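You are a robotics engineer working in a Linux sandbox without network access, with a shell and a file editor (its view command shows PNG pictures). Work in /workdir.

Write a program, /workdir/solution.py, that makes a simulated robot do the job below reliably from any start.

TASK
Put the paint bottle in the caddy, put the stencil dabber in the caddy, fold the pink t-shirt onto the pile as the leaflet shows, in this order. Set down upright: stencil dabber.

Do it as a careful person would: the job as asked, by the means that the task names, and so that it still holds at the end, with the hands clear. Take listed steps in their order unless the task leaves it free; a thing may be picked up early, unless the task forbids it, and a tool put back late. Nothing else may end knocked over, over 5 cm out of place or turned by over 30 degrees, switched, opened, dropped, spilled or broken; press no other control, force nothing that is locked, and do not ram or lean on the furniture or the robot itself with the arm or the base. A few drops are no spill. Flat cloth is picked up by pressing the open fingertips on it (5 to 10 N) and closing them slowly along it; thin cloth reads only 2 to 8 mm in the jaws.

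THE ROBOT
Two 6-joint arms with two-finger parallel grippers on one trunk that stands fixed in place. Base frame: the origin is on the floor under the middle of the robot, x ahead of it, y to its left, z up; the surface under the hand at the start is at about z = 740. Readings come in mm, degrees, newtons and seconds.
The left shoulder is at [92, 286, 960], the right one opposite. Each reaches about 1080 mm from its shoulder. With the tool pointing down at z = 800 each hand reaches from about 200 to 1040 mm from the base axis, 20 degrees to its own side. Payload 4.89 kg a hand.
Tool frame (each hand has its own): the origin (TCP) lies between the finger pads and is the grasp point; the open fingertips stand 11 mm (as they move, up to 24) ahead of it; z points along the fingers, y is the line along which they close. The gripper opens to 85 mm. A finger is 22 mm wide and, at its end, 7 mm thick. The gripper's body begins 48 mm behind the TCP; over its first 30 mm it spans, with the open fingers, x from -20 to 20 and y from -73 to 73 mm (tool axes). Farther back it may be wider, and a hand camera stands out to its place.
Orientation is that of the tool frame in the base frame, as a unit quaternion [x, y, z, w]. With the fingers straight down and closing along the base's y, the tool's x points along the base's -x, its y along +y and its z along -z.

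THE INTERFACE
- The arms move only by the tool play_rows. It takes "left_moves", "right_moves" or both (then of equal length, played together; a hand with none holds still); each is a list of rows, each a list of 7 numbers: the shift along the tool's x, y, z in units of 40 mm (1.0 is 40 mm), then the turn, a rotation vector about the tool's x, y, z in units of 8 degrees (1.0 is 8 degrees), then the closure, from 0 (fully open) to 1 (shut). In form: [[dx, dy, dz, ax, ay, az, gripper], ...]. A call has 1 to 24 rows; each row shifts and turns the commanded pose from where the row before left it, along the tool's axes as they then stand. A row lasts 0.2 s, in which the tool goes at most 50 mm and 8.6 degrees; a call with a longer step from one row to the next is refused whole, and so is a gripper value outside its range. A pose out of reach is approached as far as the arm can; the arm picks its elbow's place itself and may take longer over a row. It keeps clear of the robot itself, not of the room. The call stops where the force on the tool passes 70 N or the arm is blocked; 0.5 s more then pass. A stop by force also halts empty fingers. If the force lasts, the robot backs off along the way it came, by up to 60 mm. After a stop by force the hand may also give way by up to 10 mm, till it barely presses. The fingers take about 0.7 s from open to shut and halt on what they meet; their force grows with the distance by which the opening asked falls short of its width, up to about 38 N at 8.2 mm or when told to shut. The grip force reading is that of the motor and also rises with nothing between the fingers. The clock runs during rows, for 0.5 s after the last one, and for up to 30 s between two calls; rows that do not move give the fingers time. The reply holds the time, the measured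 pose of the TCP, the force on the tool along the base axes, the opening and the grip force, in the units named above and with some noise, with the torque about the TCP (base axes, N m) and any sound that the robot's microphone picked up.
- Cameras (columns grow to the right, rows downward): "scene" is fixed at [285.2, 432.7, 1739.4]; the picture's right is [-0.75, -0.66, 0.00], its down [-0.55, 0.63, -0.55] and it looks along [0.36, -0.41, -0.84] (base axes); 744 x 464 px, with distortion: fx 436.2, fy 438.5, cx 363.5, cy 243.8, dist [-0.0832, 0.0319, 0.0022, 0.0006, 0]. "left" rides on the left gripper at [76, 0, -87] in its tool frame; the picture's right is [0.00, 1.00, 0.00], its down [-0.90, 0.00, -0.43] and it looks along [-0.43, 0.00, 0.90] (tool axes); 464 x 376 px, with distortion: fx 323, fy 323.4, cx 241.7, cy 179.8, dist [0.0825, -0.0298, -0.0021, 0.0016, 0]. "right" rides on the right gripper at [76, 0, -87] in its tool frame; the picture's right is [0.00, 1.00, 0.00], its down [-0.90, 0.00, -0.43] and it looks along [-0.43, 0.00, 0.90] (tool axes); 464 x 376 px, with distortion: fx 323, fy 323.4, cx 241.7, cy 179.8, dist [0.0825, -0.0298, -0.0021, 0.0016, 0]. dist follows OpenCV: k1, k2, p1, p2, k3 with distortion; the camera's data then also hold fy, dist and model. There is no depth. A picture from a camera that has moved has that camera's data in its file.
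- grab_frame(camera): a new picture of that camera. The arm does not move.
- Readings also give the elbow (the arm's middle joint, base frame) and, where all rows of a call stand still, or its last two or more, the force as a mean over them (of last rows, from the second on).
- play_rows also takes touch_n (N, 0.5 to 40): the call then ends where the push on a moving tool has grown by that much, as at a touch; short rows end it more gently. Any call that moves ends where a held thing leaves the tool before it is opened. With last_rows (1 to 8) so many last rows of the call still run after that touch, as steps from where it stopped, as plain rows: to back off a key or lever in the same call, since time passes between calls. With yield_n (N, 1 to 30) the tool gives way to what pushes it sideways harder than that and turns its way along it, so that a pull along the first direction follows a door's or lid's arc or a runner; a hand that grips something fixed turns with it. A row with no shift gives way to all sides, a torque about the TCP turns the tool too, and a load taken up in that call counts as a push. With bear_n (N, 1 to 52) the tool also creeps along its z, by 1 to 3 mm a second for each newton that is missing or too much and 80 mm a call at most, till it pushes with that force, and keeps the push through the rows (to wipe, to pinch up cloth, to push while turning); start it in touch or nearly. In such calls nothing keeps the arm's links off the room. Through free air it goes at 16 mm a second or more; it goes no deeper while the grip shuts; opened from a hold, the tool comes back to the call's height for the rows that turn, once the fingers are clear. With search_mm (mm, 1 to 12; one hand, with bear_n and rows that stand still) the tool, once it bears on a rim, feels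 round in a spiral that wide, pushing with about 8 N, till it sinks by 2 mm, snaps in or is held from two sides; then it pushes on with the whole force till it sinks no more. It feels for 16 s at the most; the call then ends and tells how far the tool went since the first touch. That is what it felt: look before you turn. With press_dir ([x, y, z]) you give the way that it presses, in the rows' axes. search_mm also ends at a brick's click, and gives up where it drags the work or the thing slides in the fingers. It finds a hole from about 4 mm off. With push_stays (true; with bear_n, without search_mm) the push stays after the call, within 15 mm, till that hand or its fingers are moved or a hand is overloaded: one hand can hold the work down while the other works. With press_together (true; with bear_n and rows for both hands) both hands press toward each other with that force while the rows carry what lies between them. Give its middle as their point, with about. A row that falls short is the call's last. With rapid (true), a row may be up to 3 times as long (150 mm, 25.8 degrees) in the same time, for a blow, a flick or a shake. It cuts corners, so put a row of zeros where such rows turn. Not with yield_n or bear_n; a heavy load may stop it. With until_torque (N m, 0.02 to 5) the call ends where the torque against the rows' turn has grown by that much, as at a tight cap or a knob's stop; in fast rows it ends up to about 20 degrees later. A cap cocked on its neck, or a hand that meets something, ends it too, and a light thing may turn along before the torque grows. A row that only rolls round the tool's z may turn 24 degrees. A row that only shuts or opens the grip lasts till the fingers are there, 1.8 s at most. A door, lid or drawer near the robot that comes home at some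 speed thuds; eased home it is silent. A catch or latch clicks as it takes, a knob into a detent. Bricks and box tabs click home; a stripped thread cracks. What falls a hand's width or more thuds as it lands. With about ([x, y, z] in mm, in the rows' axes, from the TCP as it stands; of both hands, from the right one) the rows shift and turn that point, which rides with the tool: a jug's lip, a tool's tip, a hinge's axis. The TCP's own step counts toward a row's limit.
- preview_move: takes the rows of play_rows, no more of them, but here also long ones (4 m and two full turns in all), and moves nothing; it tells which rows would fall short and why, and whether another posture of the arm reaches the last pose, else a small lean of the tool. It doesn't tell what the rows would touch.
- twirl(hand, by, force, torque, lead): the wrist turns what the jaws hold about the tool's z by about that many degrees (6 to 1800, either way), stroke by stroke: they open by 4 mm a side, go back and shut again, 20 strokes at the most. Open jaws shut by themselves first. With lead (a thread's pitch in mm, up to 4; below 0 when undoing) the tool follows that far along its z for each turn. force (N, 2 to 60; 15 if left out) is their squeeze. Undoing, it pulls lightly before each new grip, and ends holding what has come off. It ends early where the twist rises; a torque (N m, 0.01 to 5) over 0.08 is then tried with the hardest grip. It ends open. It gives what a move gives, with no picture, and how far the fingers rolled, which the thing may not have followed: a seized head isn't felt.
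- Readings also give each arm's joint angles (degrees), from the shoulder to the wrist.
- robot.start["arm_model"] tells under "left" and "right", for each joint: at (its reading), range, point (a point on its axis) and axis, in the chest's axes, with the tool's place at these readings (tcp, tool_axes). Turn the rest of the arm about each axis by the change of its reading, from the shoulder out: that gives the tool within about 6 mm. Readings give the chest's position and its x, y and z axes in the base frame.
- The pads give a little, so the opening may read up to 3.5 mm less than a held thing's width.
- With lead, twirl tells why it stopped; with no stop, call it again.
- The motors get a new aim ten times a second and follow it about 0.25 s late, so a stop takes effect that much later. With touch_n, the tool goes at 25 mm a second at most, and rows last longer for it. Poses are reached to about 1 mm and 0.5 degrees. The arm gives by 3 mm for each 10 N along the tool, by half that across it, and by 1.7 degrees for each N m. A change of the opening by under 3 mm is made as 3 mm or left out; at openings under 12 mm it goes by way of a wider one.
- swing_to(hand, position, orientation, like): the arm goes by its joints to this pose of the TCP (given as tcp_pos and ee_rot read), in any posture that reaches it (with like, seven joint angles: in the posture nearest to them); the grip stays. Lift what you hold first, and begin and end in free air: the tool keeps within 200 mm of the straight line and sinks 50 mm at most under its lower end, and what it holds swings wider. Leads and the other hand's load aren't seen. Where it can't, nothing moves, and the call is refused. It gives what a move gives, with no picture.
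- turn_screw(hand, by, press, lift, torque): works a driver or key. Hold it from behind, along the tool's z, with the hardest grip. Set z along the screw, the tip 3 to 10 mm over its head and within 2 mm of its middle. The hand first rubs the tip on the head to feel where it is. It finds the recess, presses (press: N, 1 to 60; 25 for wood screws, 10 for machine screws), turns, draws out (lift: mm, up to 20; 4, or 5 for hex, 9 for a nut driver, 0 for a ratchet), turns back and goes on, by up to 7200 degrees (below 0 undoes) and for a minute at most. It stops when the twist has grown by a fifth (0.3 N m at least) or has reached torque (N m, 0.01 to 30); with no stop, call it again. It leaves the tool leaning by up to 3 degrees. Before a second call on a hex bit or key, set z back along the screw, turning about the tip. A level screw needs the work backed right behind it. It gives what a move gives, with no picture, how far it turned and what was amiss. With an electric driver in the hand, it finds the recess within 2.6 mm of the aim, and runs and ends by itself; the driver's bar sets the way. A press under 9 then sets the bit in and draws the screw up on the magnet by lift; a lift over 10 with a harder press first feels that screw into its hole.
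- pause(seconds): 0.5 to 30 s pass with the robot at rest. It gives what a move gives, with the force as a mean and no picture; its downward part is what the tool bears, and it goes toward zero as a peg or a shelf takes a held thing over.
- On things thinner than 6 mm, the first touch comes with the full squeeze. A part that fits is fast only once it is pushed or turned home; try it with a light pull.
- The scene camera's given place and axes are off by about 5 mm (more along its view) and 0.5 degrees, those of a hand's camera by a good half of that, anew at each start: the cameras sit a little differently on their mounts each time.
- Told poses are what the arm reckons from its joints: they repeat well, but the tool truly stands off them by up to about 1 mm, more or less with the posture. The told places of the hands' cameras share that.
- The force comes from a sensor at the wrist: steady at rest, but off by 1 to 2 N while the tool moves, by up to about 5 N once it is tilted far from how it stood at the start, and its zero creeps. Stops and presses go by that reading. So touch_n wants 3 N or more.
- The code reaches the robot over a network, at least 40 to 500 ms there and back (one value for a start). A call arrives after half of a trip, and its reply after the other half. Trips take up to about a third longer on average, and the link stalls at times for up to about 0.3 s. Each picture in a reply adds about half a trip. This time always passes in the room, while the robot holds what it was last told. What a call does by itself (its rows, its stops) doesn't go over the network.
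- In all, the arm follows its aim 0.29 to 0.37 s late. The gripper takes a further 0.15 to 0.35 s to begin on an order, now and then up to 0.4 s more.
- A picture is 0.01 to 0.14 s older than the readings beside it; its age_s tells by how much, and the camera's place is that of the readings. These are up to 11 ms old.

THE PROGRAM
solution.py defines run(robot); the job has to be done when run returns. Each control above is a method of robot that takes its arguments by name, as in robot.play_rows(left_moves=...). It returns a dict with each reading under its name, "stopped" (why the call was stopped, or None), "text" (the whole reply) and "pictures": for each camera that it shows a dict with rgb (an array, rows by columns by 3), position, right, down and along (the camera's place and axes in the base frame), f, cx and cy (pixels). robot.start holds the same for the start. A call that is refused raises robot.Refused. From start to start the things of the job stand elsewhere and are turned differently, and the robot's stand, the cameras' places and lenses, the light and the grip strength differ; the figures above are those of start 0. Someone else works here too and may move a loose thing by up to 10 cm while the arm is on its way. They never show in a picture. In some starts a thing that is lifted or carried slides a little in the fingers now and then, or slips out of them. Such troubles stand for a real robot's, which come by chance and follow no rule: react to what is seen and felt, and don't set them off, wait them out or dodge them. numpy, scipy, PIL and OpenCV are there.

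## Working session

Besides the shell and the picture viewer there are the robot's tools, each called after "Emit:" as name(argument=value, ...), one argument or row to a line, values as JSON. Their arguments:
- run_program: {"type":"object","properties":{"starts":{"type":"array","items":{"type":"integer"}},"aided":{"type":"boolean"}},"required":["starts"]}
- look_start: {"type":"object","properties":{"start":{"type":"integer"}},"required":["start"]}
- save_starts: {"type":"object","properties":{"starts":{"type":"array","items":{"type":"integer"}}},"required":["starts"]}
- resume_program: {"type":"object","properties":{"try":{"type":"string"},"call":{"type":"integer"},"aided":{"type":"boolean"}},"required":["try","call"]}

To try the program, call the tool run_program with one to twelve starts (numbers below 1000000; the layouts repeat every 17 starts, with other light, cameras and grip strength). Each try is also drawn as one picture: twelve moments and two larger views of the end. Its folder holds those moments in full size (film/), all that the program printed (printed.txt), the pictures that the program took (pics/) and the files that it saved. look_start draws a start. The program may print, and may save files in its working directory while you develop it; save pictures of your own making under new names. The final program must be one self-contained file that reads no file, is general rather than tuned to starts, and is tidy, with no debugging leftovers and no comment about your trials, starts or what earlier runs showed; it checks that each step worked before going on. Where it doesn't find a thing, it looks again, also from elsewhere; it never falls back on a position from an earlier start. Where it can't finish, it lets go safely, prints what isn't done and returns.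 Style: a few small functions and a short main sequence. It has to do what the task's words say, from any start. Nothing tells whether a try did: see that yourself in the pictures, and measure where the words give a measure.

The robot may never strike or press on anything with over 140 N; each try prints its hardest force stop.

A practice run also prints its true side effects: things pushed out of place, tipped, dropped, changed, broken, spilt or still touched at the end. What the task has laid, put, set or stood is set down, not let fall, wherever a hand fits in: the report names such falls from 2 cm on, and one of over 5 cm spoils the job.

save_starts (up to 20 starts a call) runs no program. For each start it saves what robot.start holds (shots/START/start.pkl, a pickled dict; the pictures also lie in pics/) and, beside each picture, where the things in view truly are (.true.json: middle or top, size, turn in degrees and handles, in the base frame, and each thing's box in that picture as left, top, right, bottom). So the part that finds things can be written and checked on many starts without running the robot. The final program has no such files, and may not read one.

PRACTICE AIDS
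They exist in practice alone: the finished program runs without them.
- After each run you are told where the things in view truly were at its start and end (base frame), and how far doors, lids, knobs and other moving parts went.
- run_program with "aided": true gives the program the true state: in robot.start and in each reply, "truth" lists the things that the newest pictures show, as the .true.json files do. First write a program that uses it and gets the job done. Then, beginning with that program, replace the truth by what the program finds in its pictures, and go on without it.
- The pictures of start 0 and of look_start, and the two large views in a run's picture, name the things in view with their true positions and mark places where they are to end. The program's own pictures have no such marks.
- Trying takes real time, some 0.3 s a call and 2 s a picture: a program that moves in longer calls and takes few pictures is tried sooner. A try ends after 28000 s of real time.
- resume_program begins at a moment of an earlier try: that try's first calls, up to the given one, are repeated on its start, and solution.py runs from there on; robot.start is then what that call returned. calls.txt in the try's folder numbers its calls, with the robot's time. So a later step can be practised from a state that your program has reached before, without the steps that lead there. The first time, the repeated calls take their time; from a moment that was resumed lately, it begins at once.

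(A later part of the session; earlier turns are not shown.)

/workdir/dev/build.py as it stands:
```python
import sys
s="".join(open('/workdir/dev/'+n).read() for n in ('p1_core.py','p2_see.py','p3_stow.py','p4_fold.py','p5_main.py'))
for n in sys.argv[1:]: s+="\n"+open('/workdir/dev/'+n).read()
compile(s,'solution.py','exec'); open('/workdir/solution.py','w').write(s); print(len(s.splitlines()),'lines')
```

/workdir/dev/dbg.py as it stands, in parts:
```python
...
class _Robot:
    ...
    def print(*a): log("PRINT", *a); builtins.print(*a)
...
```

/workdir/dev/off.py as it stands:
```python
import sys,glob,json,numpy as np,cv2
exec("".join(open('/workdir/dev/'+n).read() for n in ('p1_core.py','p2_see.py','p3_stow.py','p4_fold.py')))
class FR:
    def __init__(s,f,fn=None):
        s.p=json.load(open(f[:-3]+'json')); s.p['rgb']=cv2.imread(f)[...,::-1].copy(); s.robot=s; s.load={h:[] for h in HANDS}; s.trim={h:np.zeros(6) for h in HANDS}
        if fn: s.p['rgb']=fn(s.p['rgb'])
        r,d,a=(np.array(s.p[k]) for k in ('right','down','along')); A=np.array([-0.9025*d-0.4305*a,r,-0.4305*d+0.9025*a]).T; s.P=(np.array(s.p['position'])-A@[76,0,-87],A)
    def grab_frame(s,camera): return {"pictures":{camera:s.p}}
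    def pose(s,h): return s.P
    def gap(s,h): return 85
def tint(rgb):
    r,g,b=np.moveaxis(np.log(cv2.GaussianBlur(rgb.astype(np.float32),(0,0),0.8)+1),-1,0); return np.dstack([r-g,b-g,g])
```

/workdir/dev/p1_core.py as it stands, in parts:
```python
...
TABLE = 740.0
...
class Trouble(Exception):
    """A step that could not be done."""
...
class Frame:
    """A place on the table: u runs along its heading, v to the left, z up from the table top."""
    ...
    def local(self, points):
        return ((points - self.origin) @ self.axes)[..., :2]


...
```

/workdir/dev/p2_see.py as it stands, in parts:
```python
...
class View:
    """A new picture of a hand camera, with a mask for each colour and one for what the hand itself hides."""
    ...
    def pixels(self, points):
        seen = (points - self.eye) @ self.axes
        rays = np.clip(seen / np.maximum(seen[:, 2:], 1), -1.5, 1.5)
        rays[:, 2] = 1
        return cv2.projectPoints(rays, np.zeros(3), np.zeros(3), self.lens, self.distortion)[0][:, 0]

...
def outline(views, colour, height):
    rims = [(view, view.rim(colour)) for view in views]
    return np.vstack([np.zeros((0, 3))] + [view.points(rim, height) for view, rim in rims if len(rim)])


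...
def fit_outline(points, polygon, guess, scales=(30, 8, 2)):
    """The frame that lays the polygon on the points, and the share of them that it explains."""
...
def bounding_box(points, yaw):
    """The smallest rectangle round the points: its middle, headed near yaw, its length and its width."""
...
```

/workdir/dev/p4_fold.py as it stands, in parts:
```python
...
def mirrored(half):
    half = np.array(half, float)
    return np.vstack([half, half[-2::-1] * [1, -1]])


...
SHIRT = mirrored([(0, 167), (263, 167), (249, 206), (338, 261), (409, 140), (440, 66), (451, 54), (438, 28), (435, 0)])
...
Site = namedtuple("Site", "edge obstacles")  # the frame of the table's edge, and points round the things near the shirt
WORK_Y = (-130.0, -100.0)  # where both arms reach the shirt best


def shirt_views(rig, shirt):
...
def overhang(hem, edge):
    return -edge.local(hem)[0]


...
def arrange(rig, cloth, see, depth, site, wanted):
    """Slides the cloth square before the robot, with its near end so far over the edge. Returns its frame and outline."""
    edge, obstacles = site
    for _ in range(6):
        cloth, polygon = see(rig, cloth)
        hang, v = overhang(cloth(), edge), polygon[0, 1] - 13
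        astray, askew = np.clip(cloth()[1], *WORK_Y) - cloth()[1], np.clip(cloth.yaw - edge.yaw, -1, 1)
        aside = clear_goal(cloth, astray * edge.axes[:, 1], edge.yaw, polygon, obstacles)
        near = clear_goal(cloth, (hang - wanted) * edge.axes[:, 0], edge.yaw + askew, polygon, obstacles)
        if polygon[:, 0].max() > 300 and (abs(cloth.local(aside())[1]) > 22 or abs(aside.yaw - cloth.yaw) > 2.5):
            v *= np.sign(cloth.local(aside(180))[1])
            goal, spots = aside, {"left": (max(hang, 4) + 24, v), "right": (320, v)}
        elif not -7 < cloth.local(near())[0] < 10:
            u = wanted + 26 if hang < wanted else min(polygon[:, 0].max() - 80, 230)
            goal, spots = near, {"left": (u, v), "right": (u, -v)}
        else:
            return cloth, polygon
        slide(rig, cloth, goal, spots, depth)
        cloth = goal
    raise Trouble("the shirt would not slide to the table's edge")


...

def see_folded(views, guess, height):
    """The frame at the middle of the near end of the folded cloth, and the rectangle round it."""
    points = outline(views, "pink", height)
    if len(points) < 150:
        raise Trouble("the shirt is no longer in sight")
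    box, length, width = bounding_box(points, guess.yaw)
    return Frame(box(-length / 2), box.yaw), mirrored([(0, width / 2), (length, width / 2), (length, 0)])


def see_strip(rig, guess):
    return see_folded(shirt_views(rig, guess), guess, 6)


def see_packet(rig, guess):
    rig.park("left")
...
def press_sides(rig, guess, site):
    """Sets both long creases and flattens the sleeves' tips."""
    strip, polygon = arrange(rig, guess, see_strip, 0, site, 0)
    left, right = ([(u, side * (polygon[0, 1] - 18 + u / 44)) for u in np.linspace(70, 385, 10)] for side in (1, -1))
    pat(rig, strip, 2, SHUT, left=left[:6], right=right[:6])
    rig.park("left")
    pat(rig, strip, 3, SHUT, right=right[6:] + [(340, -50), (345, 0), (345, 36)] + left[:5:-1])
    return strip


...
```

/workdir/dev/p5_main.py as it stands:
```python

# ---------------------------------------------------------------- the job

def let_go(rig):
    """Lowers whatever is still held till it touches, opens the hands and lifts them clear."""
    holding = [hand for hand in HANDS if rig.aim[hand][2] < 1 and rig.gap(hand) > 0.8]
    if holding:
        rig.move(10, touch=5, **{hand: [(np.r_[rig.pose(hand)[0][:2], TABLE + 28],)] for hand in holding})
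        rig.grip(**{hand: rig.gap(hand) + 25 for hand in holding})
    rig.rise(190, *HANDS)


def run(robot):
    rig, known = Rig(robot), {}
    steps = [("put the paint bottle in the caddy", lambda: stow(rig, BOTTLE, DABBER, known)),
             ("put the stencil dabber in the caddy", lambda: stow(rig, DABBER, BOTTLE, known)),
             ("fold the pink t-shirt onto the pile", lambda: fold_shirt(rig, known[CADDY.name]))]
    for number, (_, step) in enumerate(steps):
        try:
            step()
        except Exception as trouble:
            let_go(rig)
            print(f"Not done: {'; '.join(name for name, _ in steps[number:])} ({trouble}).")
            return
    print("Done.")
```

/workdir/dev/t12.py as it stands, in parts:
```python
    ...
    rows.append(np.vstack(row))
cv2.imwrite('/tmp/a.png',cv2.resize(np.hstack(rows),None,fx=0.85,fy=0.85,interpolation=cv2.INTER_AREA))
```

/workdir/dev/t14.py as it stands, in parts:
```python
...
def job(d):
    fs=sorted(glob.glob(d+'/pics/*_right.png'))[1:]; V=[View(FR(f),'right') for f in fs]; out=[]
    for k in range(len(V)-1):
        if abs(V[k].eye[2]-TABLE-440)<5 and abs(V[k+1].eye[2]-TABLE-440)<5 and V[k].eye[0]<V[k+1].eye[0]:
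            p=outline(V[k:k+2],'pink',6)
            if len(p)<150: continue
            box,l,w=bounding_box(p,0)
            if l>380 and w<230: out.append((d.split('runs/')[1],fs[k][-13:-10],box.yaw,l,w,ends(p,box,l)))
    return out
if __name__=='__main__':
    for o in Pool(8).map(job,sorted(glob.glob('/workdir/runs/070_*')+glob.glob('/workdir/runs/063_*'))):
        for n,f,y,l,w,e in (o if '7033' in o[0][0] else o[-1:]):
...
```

```bash
cd /workdir/dev && cp p4_fold.py p4_070.bak && python3 - <<'E'
s=open('p4_fold.py').read()
old=s[s.index('def see_folded('):s.index('def see_strip(')]
new='''def see_folded(views, guess, height):
    """The frame at the middle of the near end of the folded cloth, headed for that of its far end, and its outline."""
    points = outline(views, "pink", height)
    if len(points) < 150:
        raise Trouble("the shirt is no longer in sight")
    box, length, width = bounding_box(points, guess.yaw)
    u, v = box.local(points).T
    near = v[u < 60 - length / 2]
    middle = (near.min() + near.max()) / 2
    frame = Frame(box(-length / 2, middle), box.yaw - np.degrees(middle / length))
    return frame, mirrored([(0, np.ptp(near) / 2), (length, width / 2), (length, 0)])


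'''
s=s.replace(old,new)
s=s.replace("hang, v = overhang(cloth(), edge), polygon[0, 1] - 13","hang, v = overhang(cloth(), edge), max(polygon[0, 1] - 13, SIDE_BY_SIDE / 2)")
s=s.replace("[(u, side * (polygon[0, 1] - 18 + u / 44)) for u in np.linspace(70, 385, 10)] for side in (1, -1))","[(u, side * (np.interp(u, *polygon[:2].T) - 9)) for u in np.linspace(70, 385, 10)] for side in (1, -1))")
s=s.replace("WORK_Y = (-130.0, -100.0)  # where both arms reach the shirt best\n","WORK_Y = (-130.0, -100.0)  # where both arms reach the shirt best\nSIDE_BY_SIDE = 134.0  # how near the two shut grippers may stand\n")
open('p4_fold.py','w').write(s)
E
cat > t15.py <<'E'
from off import *
from multiprocessing import Pool
def job(d):
    fs=sorted(glob.glob(d+'/pics/*_right.png'))[1:]; out=[]
    for f in fs:
        v=View(FR(f),'right')
        if abs(v.eye[2]-TABLE-400)<5 and v.eye[1]>-330:
            p=outline([v],'pink',14)
            if len(p)<150: continue
            box,l,w=bounding_box(p,0)
            if l<270 and w<230 and abs(box.yaw)<20:
                F,poly=see_folded([v],Frame((0,0)),14); out.append((f,F,poly,box,l,w,v))
    f,F,poly,box,l,w,v=out[-1]
    U,V=np.meshgrid(np.arange(260,-40,-1.),np.arange(130,-130,-1.),indexing='ij'); P=F.origin+np.dstack([U,V,np.full_like(U,14)])@F.axes.T
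    px=v.pixels(P.reshape(-1,3)).reshape(300,260,2).astype(np.float32); im=cv2.remap(cv2.imread(f),px[...,0],px[...,1],cv2.INTER_CUBIC)
    cv2.polylines(im,[np.int32(np.c_[130-poly[:,1],260-poly[:,0]])],True,(255,255,0),1); cv2.putText(im,d[-4:],(3,16),0,0.6,(0,255,255),2)
    return im,d[-4:]+' '+' '.join(f"[near {2*o[2][0,1]:.0f} w {o[5]:.0f} mid {o[3].local(o[1].origin)[1]:.0f}]" for o in out)
if __name__=='__main__':
    R=Pool(8).map(job,[d for d in sorted(glob.glob('/workdir/runs/070_*'))+sorted(glob.glob('/workdir/runs/063_*'))[:1]+glob.glob('/workdir/runs/063_start701[1-3]')+glob.glob('/workdir/runs/063_start700[5-7]') if '7033' not in d])
    for r in R: print(r[1])
    ims=[r[0] for r in R]
    cv2.imwrite('/tmp/a.png',np.vstack([np.hstack(ims[k:k+6]) for k in range(0,len(ims),6)]))
E
python3 t15.py
```

```text
7016 [near 183 w 184 mid 0] [near 182 w 184 mid 1] [near 181 w 183 mid 0]
7017 [near 188 w 188 mid -0] [near 187 w 188 mid 0] [near 186 w 188 mid 0]
7018 [near 181 w 187 mid 1] [near 186 w 189 mid -1] [near 183 w 189 mid 0]
7019 [near 187 w 187 mid -0] [near 185 w 186 mid 0] [near 186 w 186 mid 0]
7020 [near 180 w 181 mid -0] [near 180 w 181 mid 0] [near 179 w 181 mid -0]
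7023 [near 181 w 182 mid 0] [near 181 w 182 mid -0] [near 180 w 183 mid 0]
7034 [near 178 w 179 mid 0] [near 179 w 181 mid 1] [near 179 w 180 mid 0]
7035 [near 181 w 181 mid -0] [near 180 w 182 mid 0] [near 180 w 182 mid -0]
7036 [near 177 w 180 mid -1] [near 179 w 181 mid -0] [near 178 w 181 mid 1]
7037 [near 185 w 185 mid -0] [near 184 w 184 mid 0] [near 182 w 184 mid -0]
7043 [near 180 w 183 mid -1] [near 181 w 184 mid -1] [near 181 w 184 mid -1]
7004 [near 181 w 182 mid -0] [near 181 w 185 mid -1] [near 181 w 185 mid -0]
7013 [near 177 w 181 mid -1] [near 179 w 180 mid -0] [near 179 w 180 mid -0]
7012 [near 185 w 185 mid -0] [near 183 w 184 mid -0] [near 182 w 182 mid 0]
7011 [near 179 w 181 mid 1] [near 181 w 183 mid 0] [near 179 w 182 mid 1]
7007 [near 179 w 182 mid 0] [near 181 w 183 mid 0] [near 179 w 183 mid -0]
7005 [near 175 w 178 mid 1] [near 176 w 179 mid -1] [near 174 w 179 mid -0]
7006 [near 178 w 180 mid -0] [near 179 w 181 mid -0] [near 179 w 181 mid -1]
```

View /tmp/a.png

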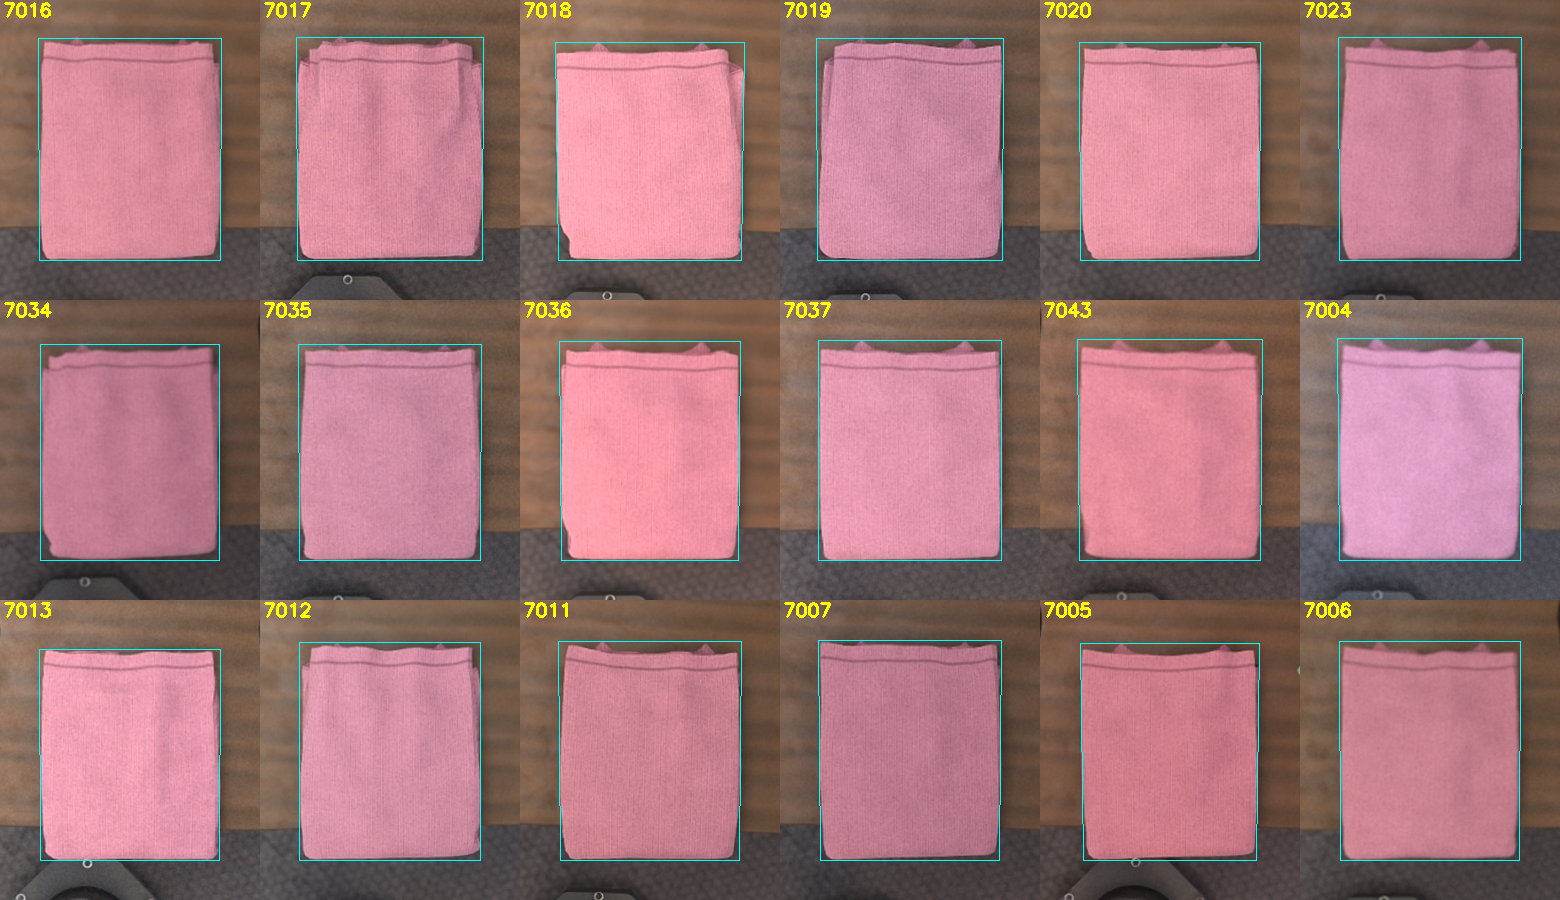

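```bash
cd /workdir/dev && python3 build.py && cp ../solution.py good_071.py; python3 -c "print([(s,s%17) for s in (7050,7067,7040,7057,7051,7052,7053,7054,7060,7046,7042)])"
```

```text
1008 lines
[(7050, 12), (7067, 12), (7040, 2), (7057, 2), (7051, 13), (7052, 14), (7053, 15), (7054, 16), (7060, 5), (7046, 8), (7042, 4)]
```

Emit:
run_program(
  starts=[7033,7040,7042,7046,7050,7051,7052,7053,7054,7057,7060,7067],
)

```text
start 7033: the program ran to its end; ended at 513 s after 258 calls; force stops 0; side effects: none; picture: runs/071_start7033/film.png
truly, at the start (base frame, mm): paint bottle middle [727.0, 120.0, 782.0], turned 29.0 degrees; caddy top [929.0, 136.0, 744.0], turned -121.0 degrees; stencil dabber middle [638.0, 185.0, 768.0], turned 38.0 degrees; pink t-shirt middle [807.0, -239.0, 742.0], its own corners (two of the hem, then the upper outer ends) [[565.0, -390.0, 742.0], [587.0, -57.0, 742.0], [938.0, 6.0, 743.0], [905.0, -498.0, 743.0]], the middle of its top edge [1009.0, -252.0, 742.0], 100% lying open; caddy middle [929.0, 136.0, 757.0], turned -121.0 degrees; folded green t-shirt middle [761.0, -680.0, 771.0], turned -108.0 degrees
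truly, at the end (base frame, mm): paint bottle middle [953.0, 121.0, 786.0], turned 46.0 degrees; caddy top [929.0, 136.0, 744.0], turned -121.0 degrees; stencil dabber middle [901.0, 153.0, 772.0], turned 43.0 degrees; pink t-shirt middle [757.0, -679.0, 792.0], its own corners (two of the hem, then the upper outer ends) [[869.0, -695.0, 788.0], [854.0, -728.0, 791.0], [796.0, -639.0, 790.0], [759.0, -744.0, 795.0]], the middle of its top edge [864.0, -705.0, 790.0], 27% lying open; folded green t-shirt middle [757.0, -687.0, 750.0], turned -110.0 degrees
Done.

start 7040: the program ran to its end; ended at 451 s after 247 calls; force stops 0; side effects: none; picture: runs/071_start7040/film.png
truly, at the start (base frame, mm): paint bottle middle [561.0, 17.0, 782.0], turned -84.0 degrees; caddy top [627.0, 176.0, 744.0], turned 94.0 degrees; stencil dabber middle [796.0, 16.0, 768.0], turned -172.0 degrees; pink t-shirt middle [775.0, -293.0, 742.0], its own corners (two of the hem, then the upper outer ends) [[551.0, -469.0, 742.0], [537.0, -137.0, 742.0], [879.0, -36.0, 743.0], [901.0, -540.0, 743.0]], the middle of its top edge [978.0, -284.0, 742.0], 100% lying open; caddy middle [627.0, 176.0, 757.0], turned 94.0 degrees
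truly, at the end (base frame, mm): paint bottle middle [595.0, 175.0, 786.0], turned -70.0 degrees; caddy top [627.0, 176.0, 744.0], turned 94.0 degrees; stencil dabber middle [655.0, 180.0, 772.0], turned -164.0 degrees; pink t-shirt middle [685.0, -671.0, 792.0], its own corners (two of the hem, then the upper outer ends) [[779.0, -617.0, 789.0], [794.0, -672.0, 789.0], [701.0, -602.0, 792.0], [728.0, -726.0, 795.0]], the middle of its top edge [796.0, -647.0, 785.0], 27% lying open; folded green t-shirt middle [692.0, -671.0, 771.0], turned -77.0 degrees; folded green t-shirt middle [694.0, -673.0, 750.0], turned -80.0 degrees; caddy middle [627.0, 176.0, 757.0], turned 94.0 degrees
Done.

start 7042: the program ran to its end; ended at 462 s after 253 calls; force stops 0; side effects: none; picture: runs/071_start7042/film.png
truly, at the start (base frame, mm): paint bottle middle [767.0, 329.0, 782.0], turned -85.0 degrees; caddy top [941.0, 263.0, 744.0], turned -100.0 degrees; stencil dabber middle [645.0, 145.0, 768.0], turned 91.0 degrees; pink t-shirt middle [810.0, -83.0, 742.0], its own corners (two of the hem, then the upper outer ends) [[573.0, -242.0, 742.0], [585.0, 91.0, 742.0], [934.0, 165.0, 743.0], [916.0, -340.0, 743.0]], the middle of its top edge [1013.0, -90.0, 742.0], 100% lying open
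truly, at the end (base frame, mm): paint bottle middle [969.0, 255.0, 786.0], turned -88.0 degrees; caddy top [941.0, 263.0, 744.0], turned -100.0 degrees; stencil dabber middle [908.0, 267.0, 772.0], turned 107.0 degrees; pink t-shirt middle [793.0, -536.0, 793.0], its own corners (two of the hem, then the upper outer ends) [[899.0, -535.0, 792.0], [883.0, -578.0, 794.0], [831.0, -482.0, 792.0], [811.0, -600.0, 794.0]], the middle of its top edge [902.0, -566.0, 786.0], 26% lying open; folded green t-shirt middle [804.0, -537.0, 771.0], turned -104.0 degrees; folded green t-shirt middle [800.0, -547.0, 750.0], turned -106.0 degrees
Done.

start 7046: the program ran to its end; ended at 442 s after 245 calls; force stops 0; side effects: none; picture: runs/071_start7046/film.png
truly, at the start (base frame, mm): paint bottle middle [735.0, 200.0, 782.0], turned -16.0 degrees; caddy top [854.0, 248.0, 744.0], turned -109.0 degrees; stencil dabber middle [746.0, 131.0, 768.0], turned 115.0 degrees; pink t-shirt middle [850.0, -121.0, 742.0], its own corners (two of the hem, then the upper outer ends) [[608.0, -271.0, 742.0], [630.0, 61.0, 742.0], [982.0, 123.0, 743.0], [947.0, -380.0, 743.0]], the middle of its top edge [1052.0, -134.0, 742.0], 100% lying open; caddy middle [854.0, 248.0, 757.0], turned -109.0 degrees
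truly, at the end (base frame, mm): paint bottle middle [881.0, 237.0, 786.0], turned -65.0 degrees; caddy top [854.0, 248.0, 744.0], turned -109.0 degrees; stencil dabber middle [823.0, 259.0, 772.0], turned -147.0 degrees; pink t-shirt middle [806.0, -581.0, 793.0], its own corners (two of the hem, then the upper outer ends) [[893.0, -521.0, 791.0], [913.0, -572.0, 791.0], [813.0, -521.0, 790.0], [851.0, -627.0, 796.0]], the middle of its top edge [914.0, -550.0, 791.0], 27% lying open; folded green t-shirt middle [810.0, -580.0, 771.0], turned -72.0 degrees
Done.

start 7050: the program ran to its end; ended at 466 s after 258 calls; force stops 0; side effects: none; picture: runs/071_start7050/film.png
truly, at the start (base frame, mm): paint bottle middle [727.0, 120.0, 782.0], turned 29.0 degrees; caddy top [929.0, 136.0, 744.0], turned -121.0 degrees; stencil dabber middle [638.0, 185.0, 768.0], turned 38.0 degrees; pink t-shirt middle [807.0, -239.0, 742.0], its own corners (two of the hem, then the upper outer ends) [[565.0, -390.0, 742.0], [587.0, -57.0, 742.0], [938.0, 6.0, 743.0], [905.0, -498.0, 743.0]], the middle of its top edge [1009.0, -252.0, 742.0], 100% lying open
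truly, at the end (base frame, mm): paint bottle middle [956.0, 119.0, 786.0], turned 46.0 degrees; caddy top [929.0, 136.0, 744.0], turned -121.0 degrees; stencil dabber middle [902.0, 151.0, 772.0], turned 44.0 degrees; pink t-shirt middle [754.0, -677.0, 792.0], its own corners (two of the hem, then the upper outer ends) [[858.0, -696.0, 790.0], [850.0, -728.0, 791.0], [792.0, -618.0, 794.0], [766.0, -745.0, 795.0]], the middle of its top edge [861.0, -714.0, 790.0], 27% lying open; folded green t-shirt middle [761.0, -680.0, 771.0], turned -108.0 degrees; folded green t-shirt middle [757.0, -687.0, 750.0], turned -110.0 degrees
Done.

start 7051: the program ran to its end; ended at 475 s after 260 calls; force stops 0; side effects: none; picture: runs/071_start7051/film.png
truly, at the start (base frame, mm): paint bottle middle [736.0, 265.0, 782.0], turned 92.0 degrees; caddy top [638.0, 82.0, 744.0], turned -101.0 degrees; stencil dabber middle [507.0, 74.0, 768.0], turned 70.0 degrees; pink t-shirt middle [740.0, -184.0, 742.0], its own corners (two of the hem, then the upper outer ends) [[501.0, -339.0, 742.0], [517.0, -7.0, 742.0], [867.0, 62.0, 743.0], [842.0, -442.0, 743.0]], the middle of its top edge [943.0, -194.0, 742.0], 100% lying open; caddy middle [638.0, 82.0, 757.0], turned -101.0 degrees; folded green t-shirt middle [747.0, -562.0, 771.0], turned -86.0 degrees
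truly, at the end (base frame, mm): paint bottle middle [668.0, 77.0, 786.0], turned 75.0 degrees; caddy top [638.0, 82.0, 744.0], turned -101.0 degrees; stencil dabber middle [607.0, 89.0, 772.0], turned 51.0 degrees; pink t-shirt middle [739.0, -562.0, 792.0], its own corners (two of the hem, then the upper outer ends) [[847.0, -528.0, 788.0], [844.0, -586.0, 790.0], [761.0, -501.0, 791.0], [765.0, -614.0, 795.0]], the middle of its top edge [851.0, -554.0, 786.0], 26% lying open; folded green t-shirt middle [747.0, -562.0, 771.0], turned -86.0 degrees; folded green t-shirt middle [749.0, -569.0, 750.0], turned -89.0 degrees
Done.

start 7052: the program ran to its end; ended at 486 s after 262 calls; force stops 0; side effects: none; picture: runs/071_start7052/film.png
truly, at the start (base frame, mm): paint bottle middle [590.0, 193.0, 782.0], turned 23.0 degrees; caddy top [786.0, 160.0, 744.0], turned -80.0 degrees; stencil dabber middle [590.0, 97.0, 768.0], turned -157.0 degrees; pink t-shirt middle [775.0, -248.0, 742.0], its own corners (two of the hem, then the upper outer ends) [[544.0, -416.0, 742.0], [543.0, -83.0, 742.0], [889.0, 5.0, 743.0], [891.0, -500.0, 743.0]], the middle of its top edge [978.0, -247.0, 742.0], 100% lying open; caddy middle [786.0, 160.0, 757.0], turned -80.0 degrees
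truly, at the end (base frame, mm): paint bottle middle [815.0, 166.0, 786.0], turned 95.0 degrees; caddy top [786.0, 160.0, 744.0], turned -80.0 degrees; stencil dabber middle [754.0, 155.0, 772.0], turned -145.0 degrees; pink t-shirt middle [744.0, -684.0, 792.0], its own corners (two of the hem, then the upper outer ends) [[853.0, -656.0, 787.0], [846.0, -715.0, 790.0], [766.0, -635.0, 791.0], [771.0, -744.0, 795.0]], the middle of its top edge [857.0, -685.0, 785.0], 26% lying open
Done.

start 7053: the program ran to its end; ended at 482 s after 268 calls; force stops 0; side effects: none; picture: runs/071_start7053/film.png
truly, at the start (base frame, mm): paint bottle middle [683.0, 88.0, 782.0], turned 102.0 degrees; caddy top [881.0, 116.0, 744.0], turned -57.0 degrees; stencil dabber middle [548.0, 73.0, 768.0], turned 51.0 degrees; pink t-shirt middle [776.0, -230.0, 742.0], its own corners (two of the hem, then the upper outer ends) [[544.0, -397.0, 742.0], [545.0, -64.0, 742.0], [891.0, 22.0, 743.0], [891.0, -483.0, 743.0]], the middle of its top edge [979.0, -230.0, 742.0], 100% lying open
truly, at the end (base frame, mm): paint bottle middle [909.0, 135.0, 786.0], turned 112.0 degrees; caddy top [881.0, 116.0, 744.0], turned -57.0 degrees; stencil dabber middle [855.0, 101.0, 772.0], turned 65.0 degrees; pink t-shirt middle [715.0, -677.0, 792.0], its own corners (two of the hem, then the upper outer ends) [[828.0, -685.0, 787.0], [808.0, -729.0, 789.0], [752.0, -645.0, 794.0], [735.0, -738.0, 796.0]], the middle of its top edge [828.0, -693.0, 789.0], 28% lying open
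Done.

start 7054: the program ran to its end; ended at 430 s after 241 calls; force stops 0; side effects: none; picture: runs/071_start7054/film.png
truly, at the start (base frame, mm): paint bottle middle [738.0, 209.0, 782.0], turned 51.0 degrees; caddy top [880.0, 299.0, 744.0], turned -43.0 degrees; stencil dabber middle [617.0, 258.0, 768.0], turned -5.0 degrees; pink t-shirt middle [840.0, -117.0, 742.0], its own corners (two of the hem, then the upper outer ends) [[613.0, -289.0, 742.0], [605.0, 44.0, 742.0], [949.0, 138.0, 743.0], [961.0, -367.0, 743.0]], the middle of its top edge [1043.0, -112.0, 742.0], 100% lying open; caddy middle [880.0, 299.0, 757.0], turned -43.0 degrees
truly, at the end (base frame, mm): paint bottle middle [901.0, 321.0, 786.0], turned 0.0 degrees; caddy top [880.0, 299.0, 744.0], turned -43.0 degrees; stencil dabber middle [857.0, 276.0, 772.0], turned 1.0 degrees; pink t-shirt middle [814.0, -545.0, 793.0], its own corners (two of the hem, then the upper outer ends) [[915.0, -504.0, 790.0], [922.0, -552.0, 790.0], [831.0, -481.0, 791.0], [852.0, -591.0, 794.0]], the middle of its top edge [925.0, -532.0, 794.0], 27% lying open; folded green t-shirt middle [817.0, -545.0, 771.0], turned -80.0 degrees; folded green t-shirt middle [819.0, -547.0, 750.0], turned -83.0 degrees
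Done.

start 7057: the program ran to its end; ended at 475 s after 247 calls; force stops 0; side effects: none; picture: runs/071_start7057/film.png
truly, at the start (base frame, mm): paint bottle middle [561.0, 17.0, 782.0], turned -84.0 degrees; caddy top [627.0, 177.0, 744.0], turned 94.0 degrees; stencil dabber middle [796.0, 16.0, 768.0], turned -172.0 degrees; pink t-shirt middle [775.0, -293.0, 742.0], its own corners (two of the hem, then the upper outer ends) [[551.0, -469.0, 742.0], [537.0, -137.0, 742.0], [879.0, -36.0, 743.0], [901.0, -540.0, 743.0]], the middle of its top edge [978.0, -284.0, 742.0], 100% lying open; caddy middle [627.0, 177.0, 757.0], turned 94.0 degrees; folded green t-shirt middle [692.0, -671.0, 771.0], turned -77.0 degrees; folded green t-shirt middle [694.0, -673.0, 750.0], turned -80.0 degrees
truly, at the end (base frame, mm): paint bottle middle [593.0, 173.0, 786.0], turned -69.0 degrees; caddy top [627.0, 177.0, 744.0], turned 94.0 degrees; stencil dabber middle [655.0, 178.0, 772.0], turned -165.0 degrees; pink t-shirt middle [685.0, -672.0, 792.0], its own corners (two of the hem, then the upper outer ends) [[779.0, -628.0, 790.0], [788.0, -672.0, 794.0], [699.0, -597.0, 791.0], [731.0, -724.0, 795.0]], the middle of its top edge [795.0, -647.0, 789.0], 27% lying open; folded green t-shirt middle [692.0, -671.0, 771.0], turned -77.0 degrees; folded green t-shirt middle [694.0, -673.0, 750.0], turned -80.0 degrees; caddy middle [627.0, 177.0, 757.0], turned 94.0 degrees
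Done.

start 7060: the program ran to its end; ended at 431 s after 255 calls; force stops 0; side effects: none; picture: runs/071_start7060/film.png
truly, at the start (base frame, mm): paint bottle middle [565.0, 165.0, 782.0], turned -171.0 degrees; caddy top [704.0, 137.0, 744.0], turned 44.0 degrees; stencil dabber middle [630.0, -24.0, 768.0], turned -109.0 degrees; pink t-shirt middle [776.0, -230.0, 742.0], its own corners (two of the hem, then the upper outer ends) [[545.0, -397.0, 742.0], [545.0, -64.0, 742.0], [891.0, 22.0, 743.0], [891.0, -482.0, 743.0]], the middle of its top edge [979.0, -230.0, 742.0], 100% lying open; caddy middle [704.0, 137.0, 757.0], turned 44.0 degrees
truly, at the end (base frame, mm): paint bottle middle [684.0, 160.0, 786.0], turned 174.0 degrees; caddy top [704.0, 137.0, 744.0], turned 44.0 degrees; stencil dabber middle [726.0, 116.0, 772.0], turned -95.0 degrees; pink t-shirt middle [751.0, -619.0, 792.0], its own corners (two of the hem, then the upper outer ends) [[843.0, -552.0, 788.0], [859.0, -607.0, 790.0], [754.0, -551.0, 792.0], [793.0, -669.0, 794.0]], the middle of its top edge [859.0, -581.0, 786.0], 27% lying open
Done.

start 7067: the program ran to its end; ended at 504 s after 258 calls; force stops 0; side effects: none; picture: runs/071_start7067/film.png
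truly, at the start (base frame, mm): paint bottle middle [727.0, 120.0, 782.0], turned 29.0 degrees; caddy top [929.0, 136.0, 744.0], turned -121.0 degrees; stencil dabber middle [638.0, 185.0, 768.0], turned 38.0 degrees; pink t-shirt middle [807.0, -238.0, 742.0], its own corners (two of the hem, then the upper outer ends) [[565.0, -390.0, 742.0], [587.0, -57.0, 742.0], [938.0, 6.0, 743.0], [905.0, -498.0, 743.0]], the middle of its top edge [1009.0, -251.0, 742.0], 100% lying open
truly, at the end (base frame, mm): paint bottle middle [955.0, 120.0, 786.0], turned 46.0 degrees; caddy top [929.0, 136.0, 744.0], turned -121.0 degrees; stencil dabber middle [901.0, 154.0, 772.0], turned 43.0 degrees; pink t-shirt middle [753.0, -677.0, 792.0], its own corners (two of the hem, then the upper outer ends) [[855.0, -695.0, 791.0], [846.0, -730.0, 789.0], [794.0, -620.0, 795.0], [765.0, -745.0, 794.0]], the middle of its top edge [862.0, -714.0, 787.0], 27% lying open
Done.
```

```bash
cd /workdir && dev/F 071
```

```text
7033 L12 size 221x180 yaw 0 edges off [3, 1, 9, 0] Done.
7040 L2 size 228x185 yaw 1 edges off [-1, 3, 5, 0] Done.
7042 L4 size 226x179 yaw -1 edges off [-4, 0, 1, -5] Done.
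7046 L8 size 223x185 yaw 1 edges off [2, -3, 7, 0] Done.
7050 L12 size 226x179 yaw -0 edges off [-1, 4, 4, -1] Done.
7051 L13 size 228x184 yaw -2 edges off [-3, 0, 6, 0] Done.
7052 L14 size 219x180 yaw -3 edges off [-2, -5, 5, 0] Done.
7053 L15 size 225x194 yaw -0 edges off [-4, -5, 1, 5] Done.
7054 L16 size 219x182 yaw 0 edges off [4, 0, 6, 0] Done.
7057 L2 size 228x179 yaw 1 edges off [-5, 3, 6, -2] Done.
7060 L5 size 227x180 yaw 0 edges off [-3, 5, 4, 0] Done.
7067 L12 size 226x179 yaw 0 edges off [-2, 4, 3, -2] Done.
```

View /tmp/m.png

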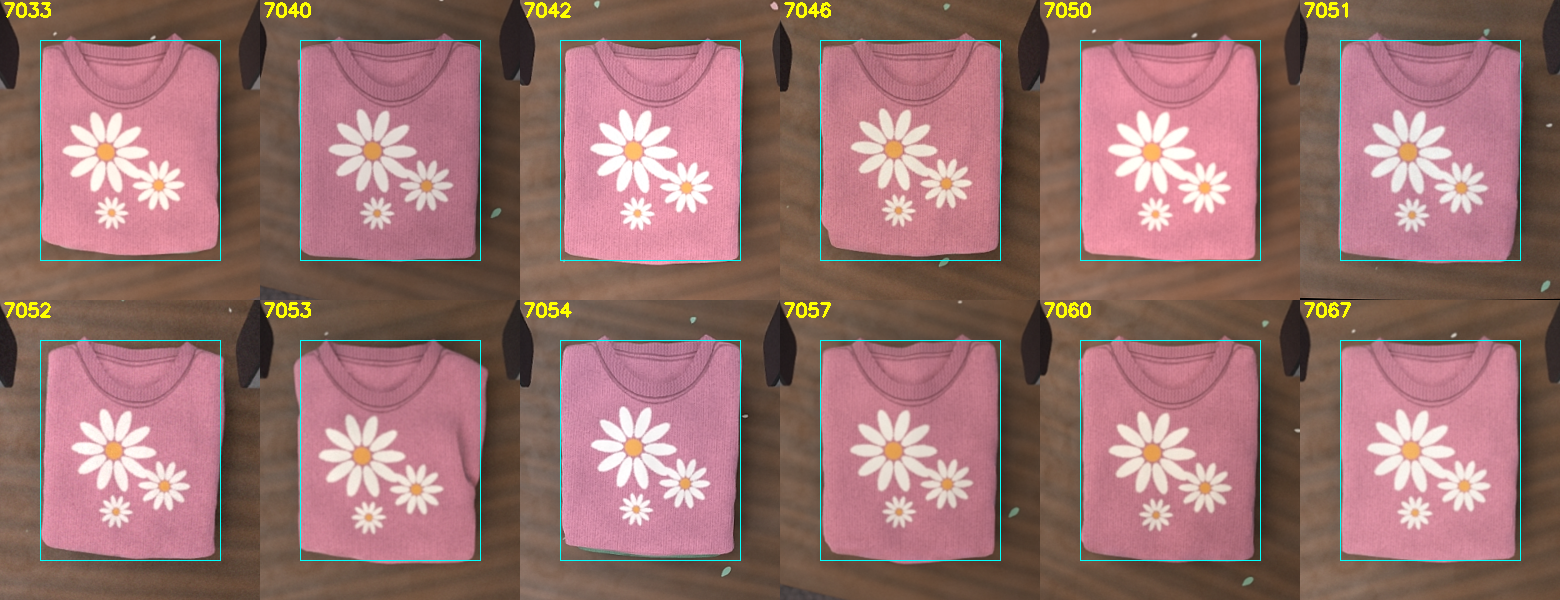

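```bash
cd /workdir/runs/071_start7053/pics && python3 - <<'E'
import cv2,numpy as np,glob
fs=sorted(glob.glob('*_right.png'))[-24:]
ims=[]
for f in fs:
    im=cv2.imread(f)[:, 70:400].copy(); cv2.putText(im,f[:3],(4,20),0,.7,(0,255,255),2); ims.append(im)
cv2.imwrite('/tmp/a.png',cv2.resize(np.vstack([np.hstack(ims[k:k+8]) for k in range(0,24,8)]),None,fx=.75,fy=.75,interpolation=cv2.INTER_AREA))
E
```

```text
(no output)
```

View /tmp/a.png

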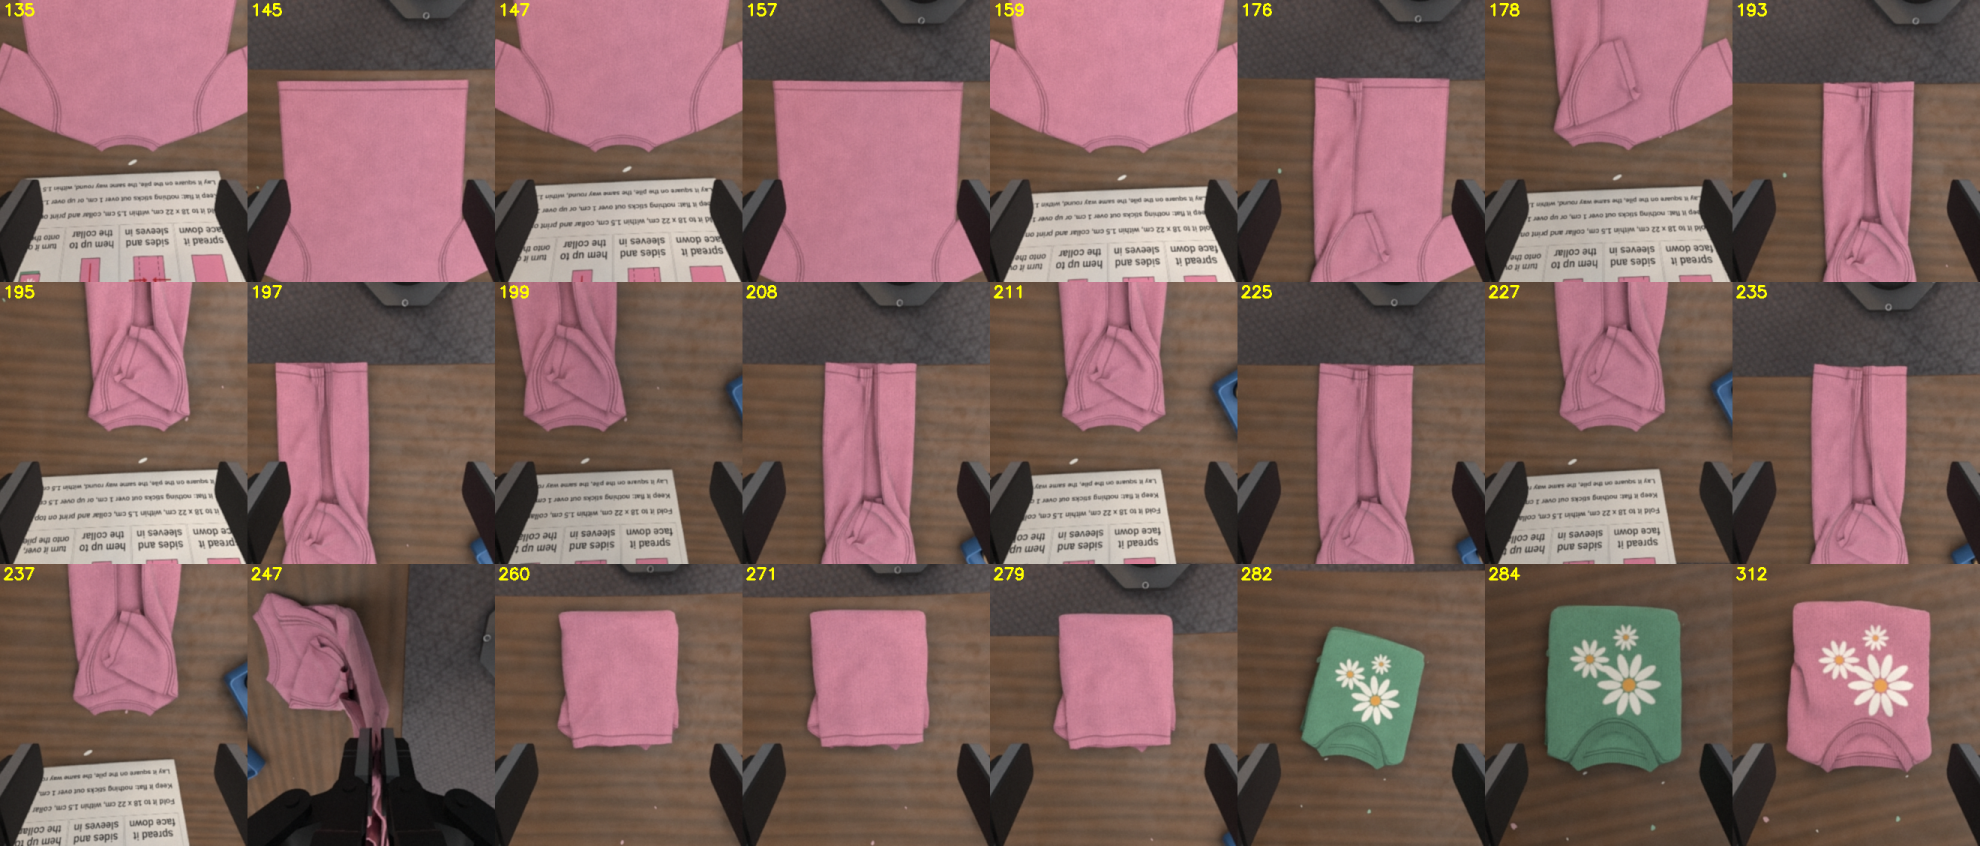

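```bash
cd /workdir/dev && cat > t16.py <<'E'
from off import *
from multiprocessing import Pool
def job(d):
    fs=sorted(glob.glob(d+'/pics/*_right.png'))[1:]; V=[View(FR(f),'right') for f in fs]
    for k in range(len(V)-1):
        if abs(V[k].eye[2]-TABLE-440)<5 and abs(V[k+1].eye[2]-TABLE-440)<5 and V[k].eye[0]<V[k+1].eye[0]:
            p=outline(V[k:k+2],'pink',5)
            if len(p)<150: continue
            box,l,w=bounding_box(p,0)
            if l>380 and 250<w<420:
                F=fit_outline(p[box.local(p)[:,1]>-100],SHIRT,Frame(box(-l/2,-85),0),(30,12,3))[0]; q=F.local(p)
                U,W=np.meshgrid(np.arange(470,-20,-1.),np.arange(60,-140,-1.),indexing='ij'); P=F.origin+np.dstack([U,W,np.full_like(U,5)])@F.axes.T; ims=[]
                for v,f in zip(V[k:k+2],fs[k:k+2]):
                    px=v.pixels(P.reshape(-1,3)).reshape(*U.shape,2).astype(np.float32); ims.append(cv2.remap(cv2.imread(f),px[...,0],px[...,1],cv2.INTER_CUBIC))
                im=np.where((U>230)[...,None],ims[1],ims[0]); cv2.line(im,(150,0),(150,490),(255,255,0),1); cv2.putText(im,d[-4:],(3,16),0,0.6,(0,255,255),2)
                return im,d[-4:]+' '+str([int(-q[np.abs(q[:,0]-u)<12,1].min()) for u in (20,100,180,240,280,320,360,400)])
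if __name__=='__main__':
    R=Pool(8).map(job,sorted(glob.glob('/workdir/runs/071_*'))+['/workdir/runs/070_start7019','/workdir/runs/070_start7036','/workdir/runs/070_start7017','/workdir/runs/070_start7018'])
    for r in R: print(r[1])
    ims=[r[0] for r in R]
    cv2.imwrite('/tmp/a.png',np.vstack([np.hstack(ims[k:k+8]) for k in range(0,len(ims),8)]))
E
python3 t16.py
```

```text
7033 [71, 73, 76, 77, 77, 78, 81, 80]
7040 [78, 82, 85, 88, 89, 91, 93, 94]
7042 [71, 80, 84, 85, 86, 88, 89, 91]
7046 [75, 78, 82, 83, 84, 87, 89, 89]
7050 [81, 82, 84, 86, 87, 90, 91, 93]
7051 [76, 82, 84, 87, 88, 89, 90, 90]
7052 [73, 77, 79, 81, 81, 81, 80, 89]
7053 [69, 73, 77, 78, 79, 80, 83, 92]
7054 [73, 78, 81, 83, 85, 87, 88, 89]
7057 [76, 78, 82, 87, 87, 88, 90, 91]
7060 [78, 83, 86, 87, 89, 91, 92, 91]
7067 [76, 80, 83, 85, 86, 88, 90, 91]
7019 [85, 87, 88, 90, 91, 93, 93, 94]
7036 [74, 78, 80, 82, 83, 86, 87, 89]
7017 [84, 89, 90, 92, 92, 93, 93, 94]
7018 [73, 80, 85, 88, 88, 90, 91, 92]
```

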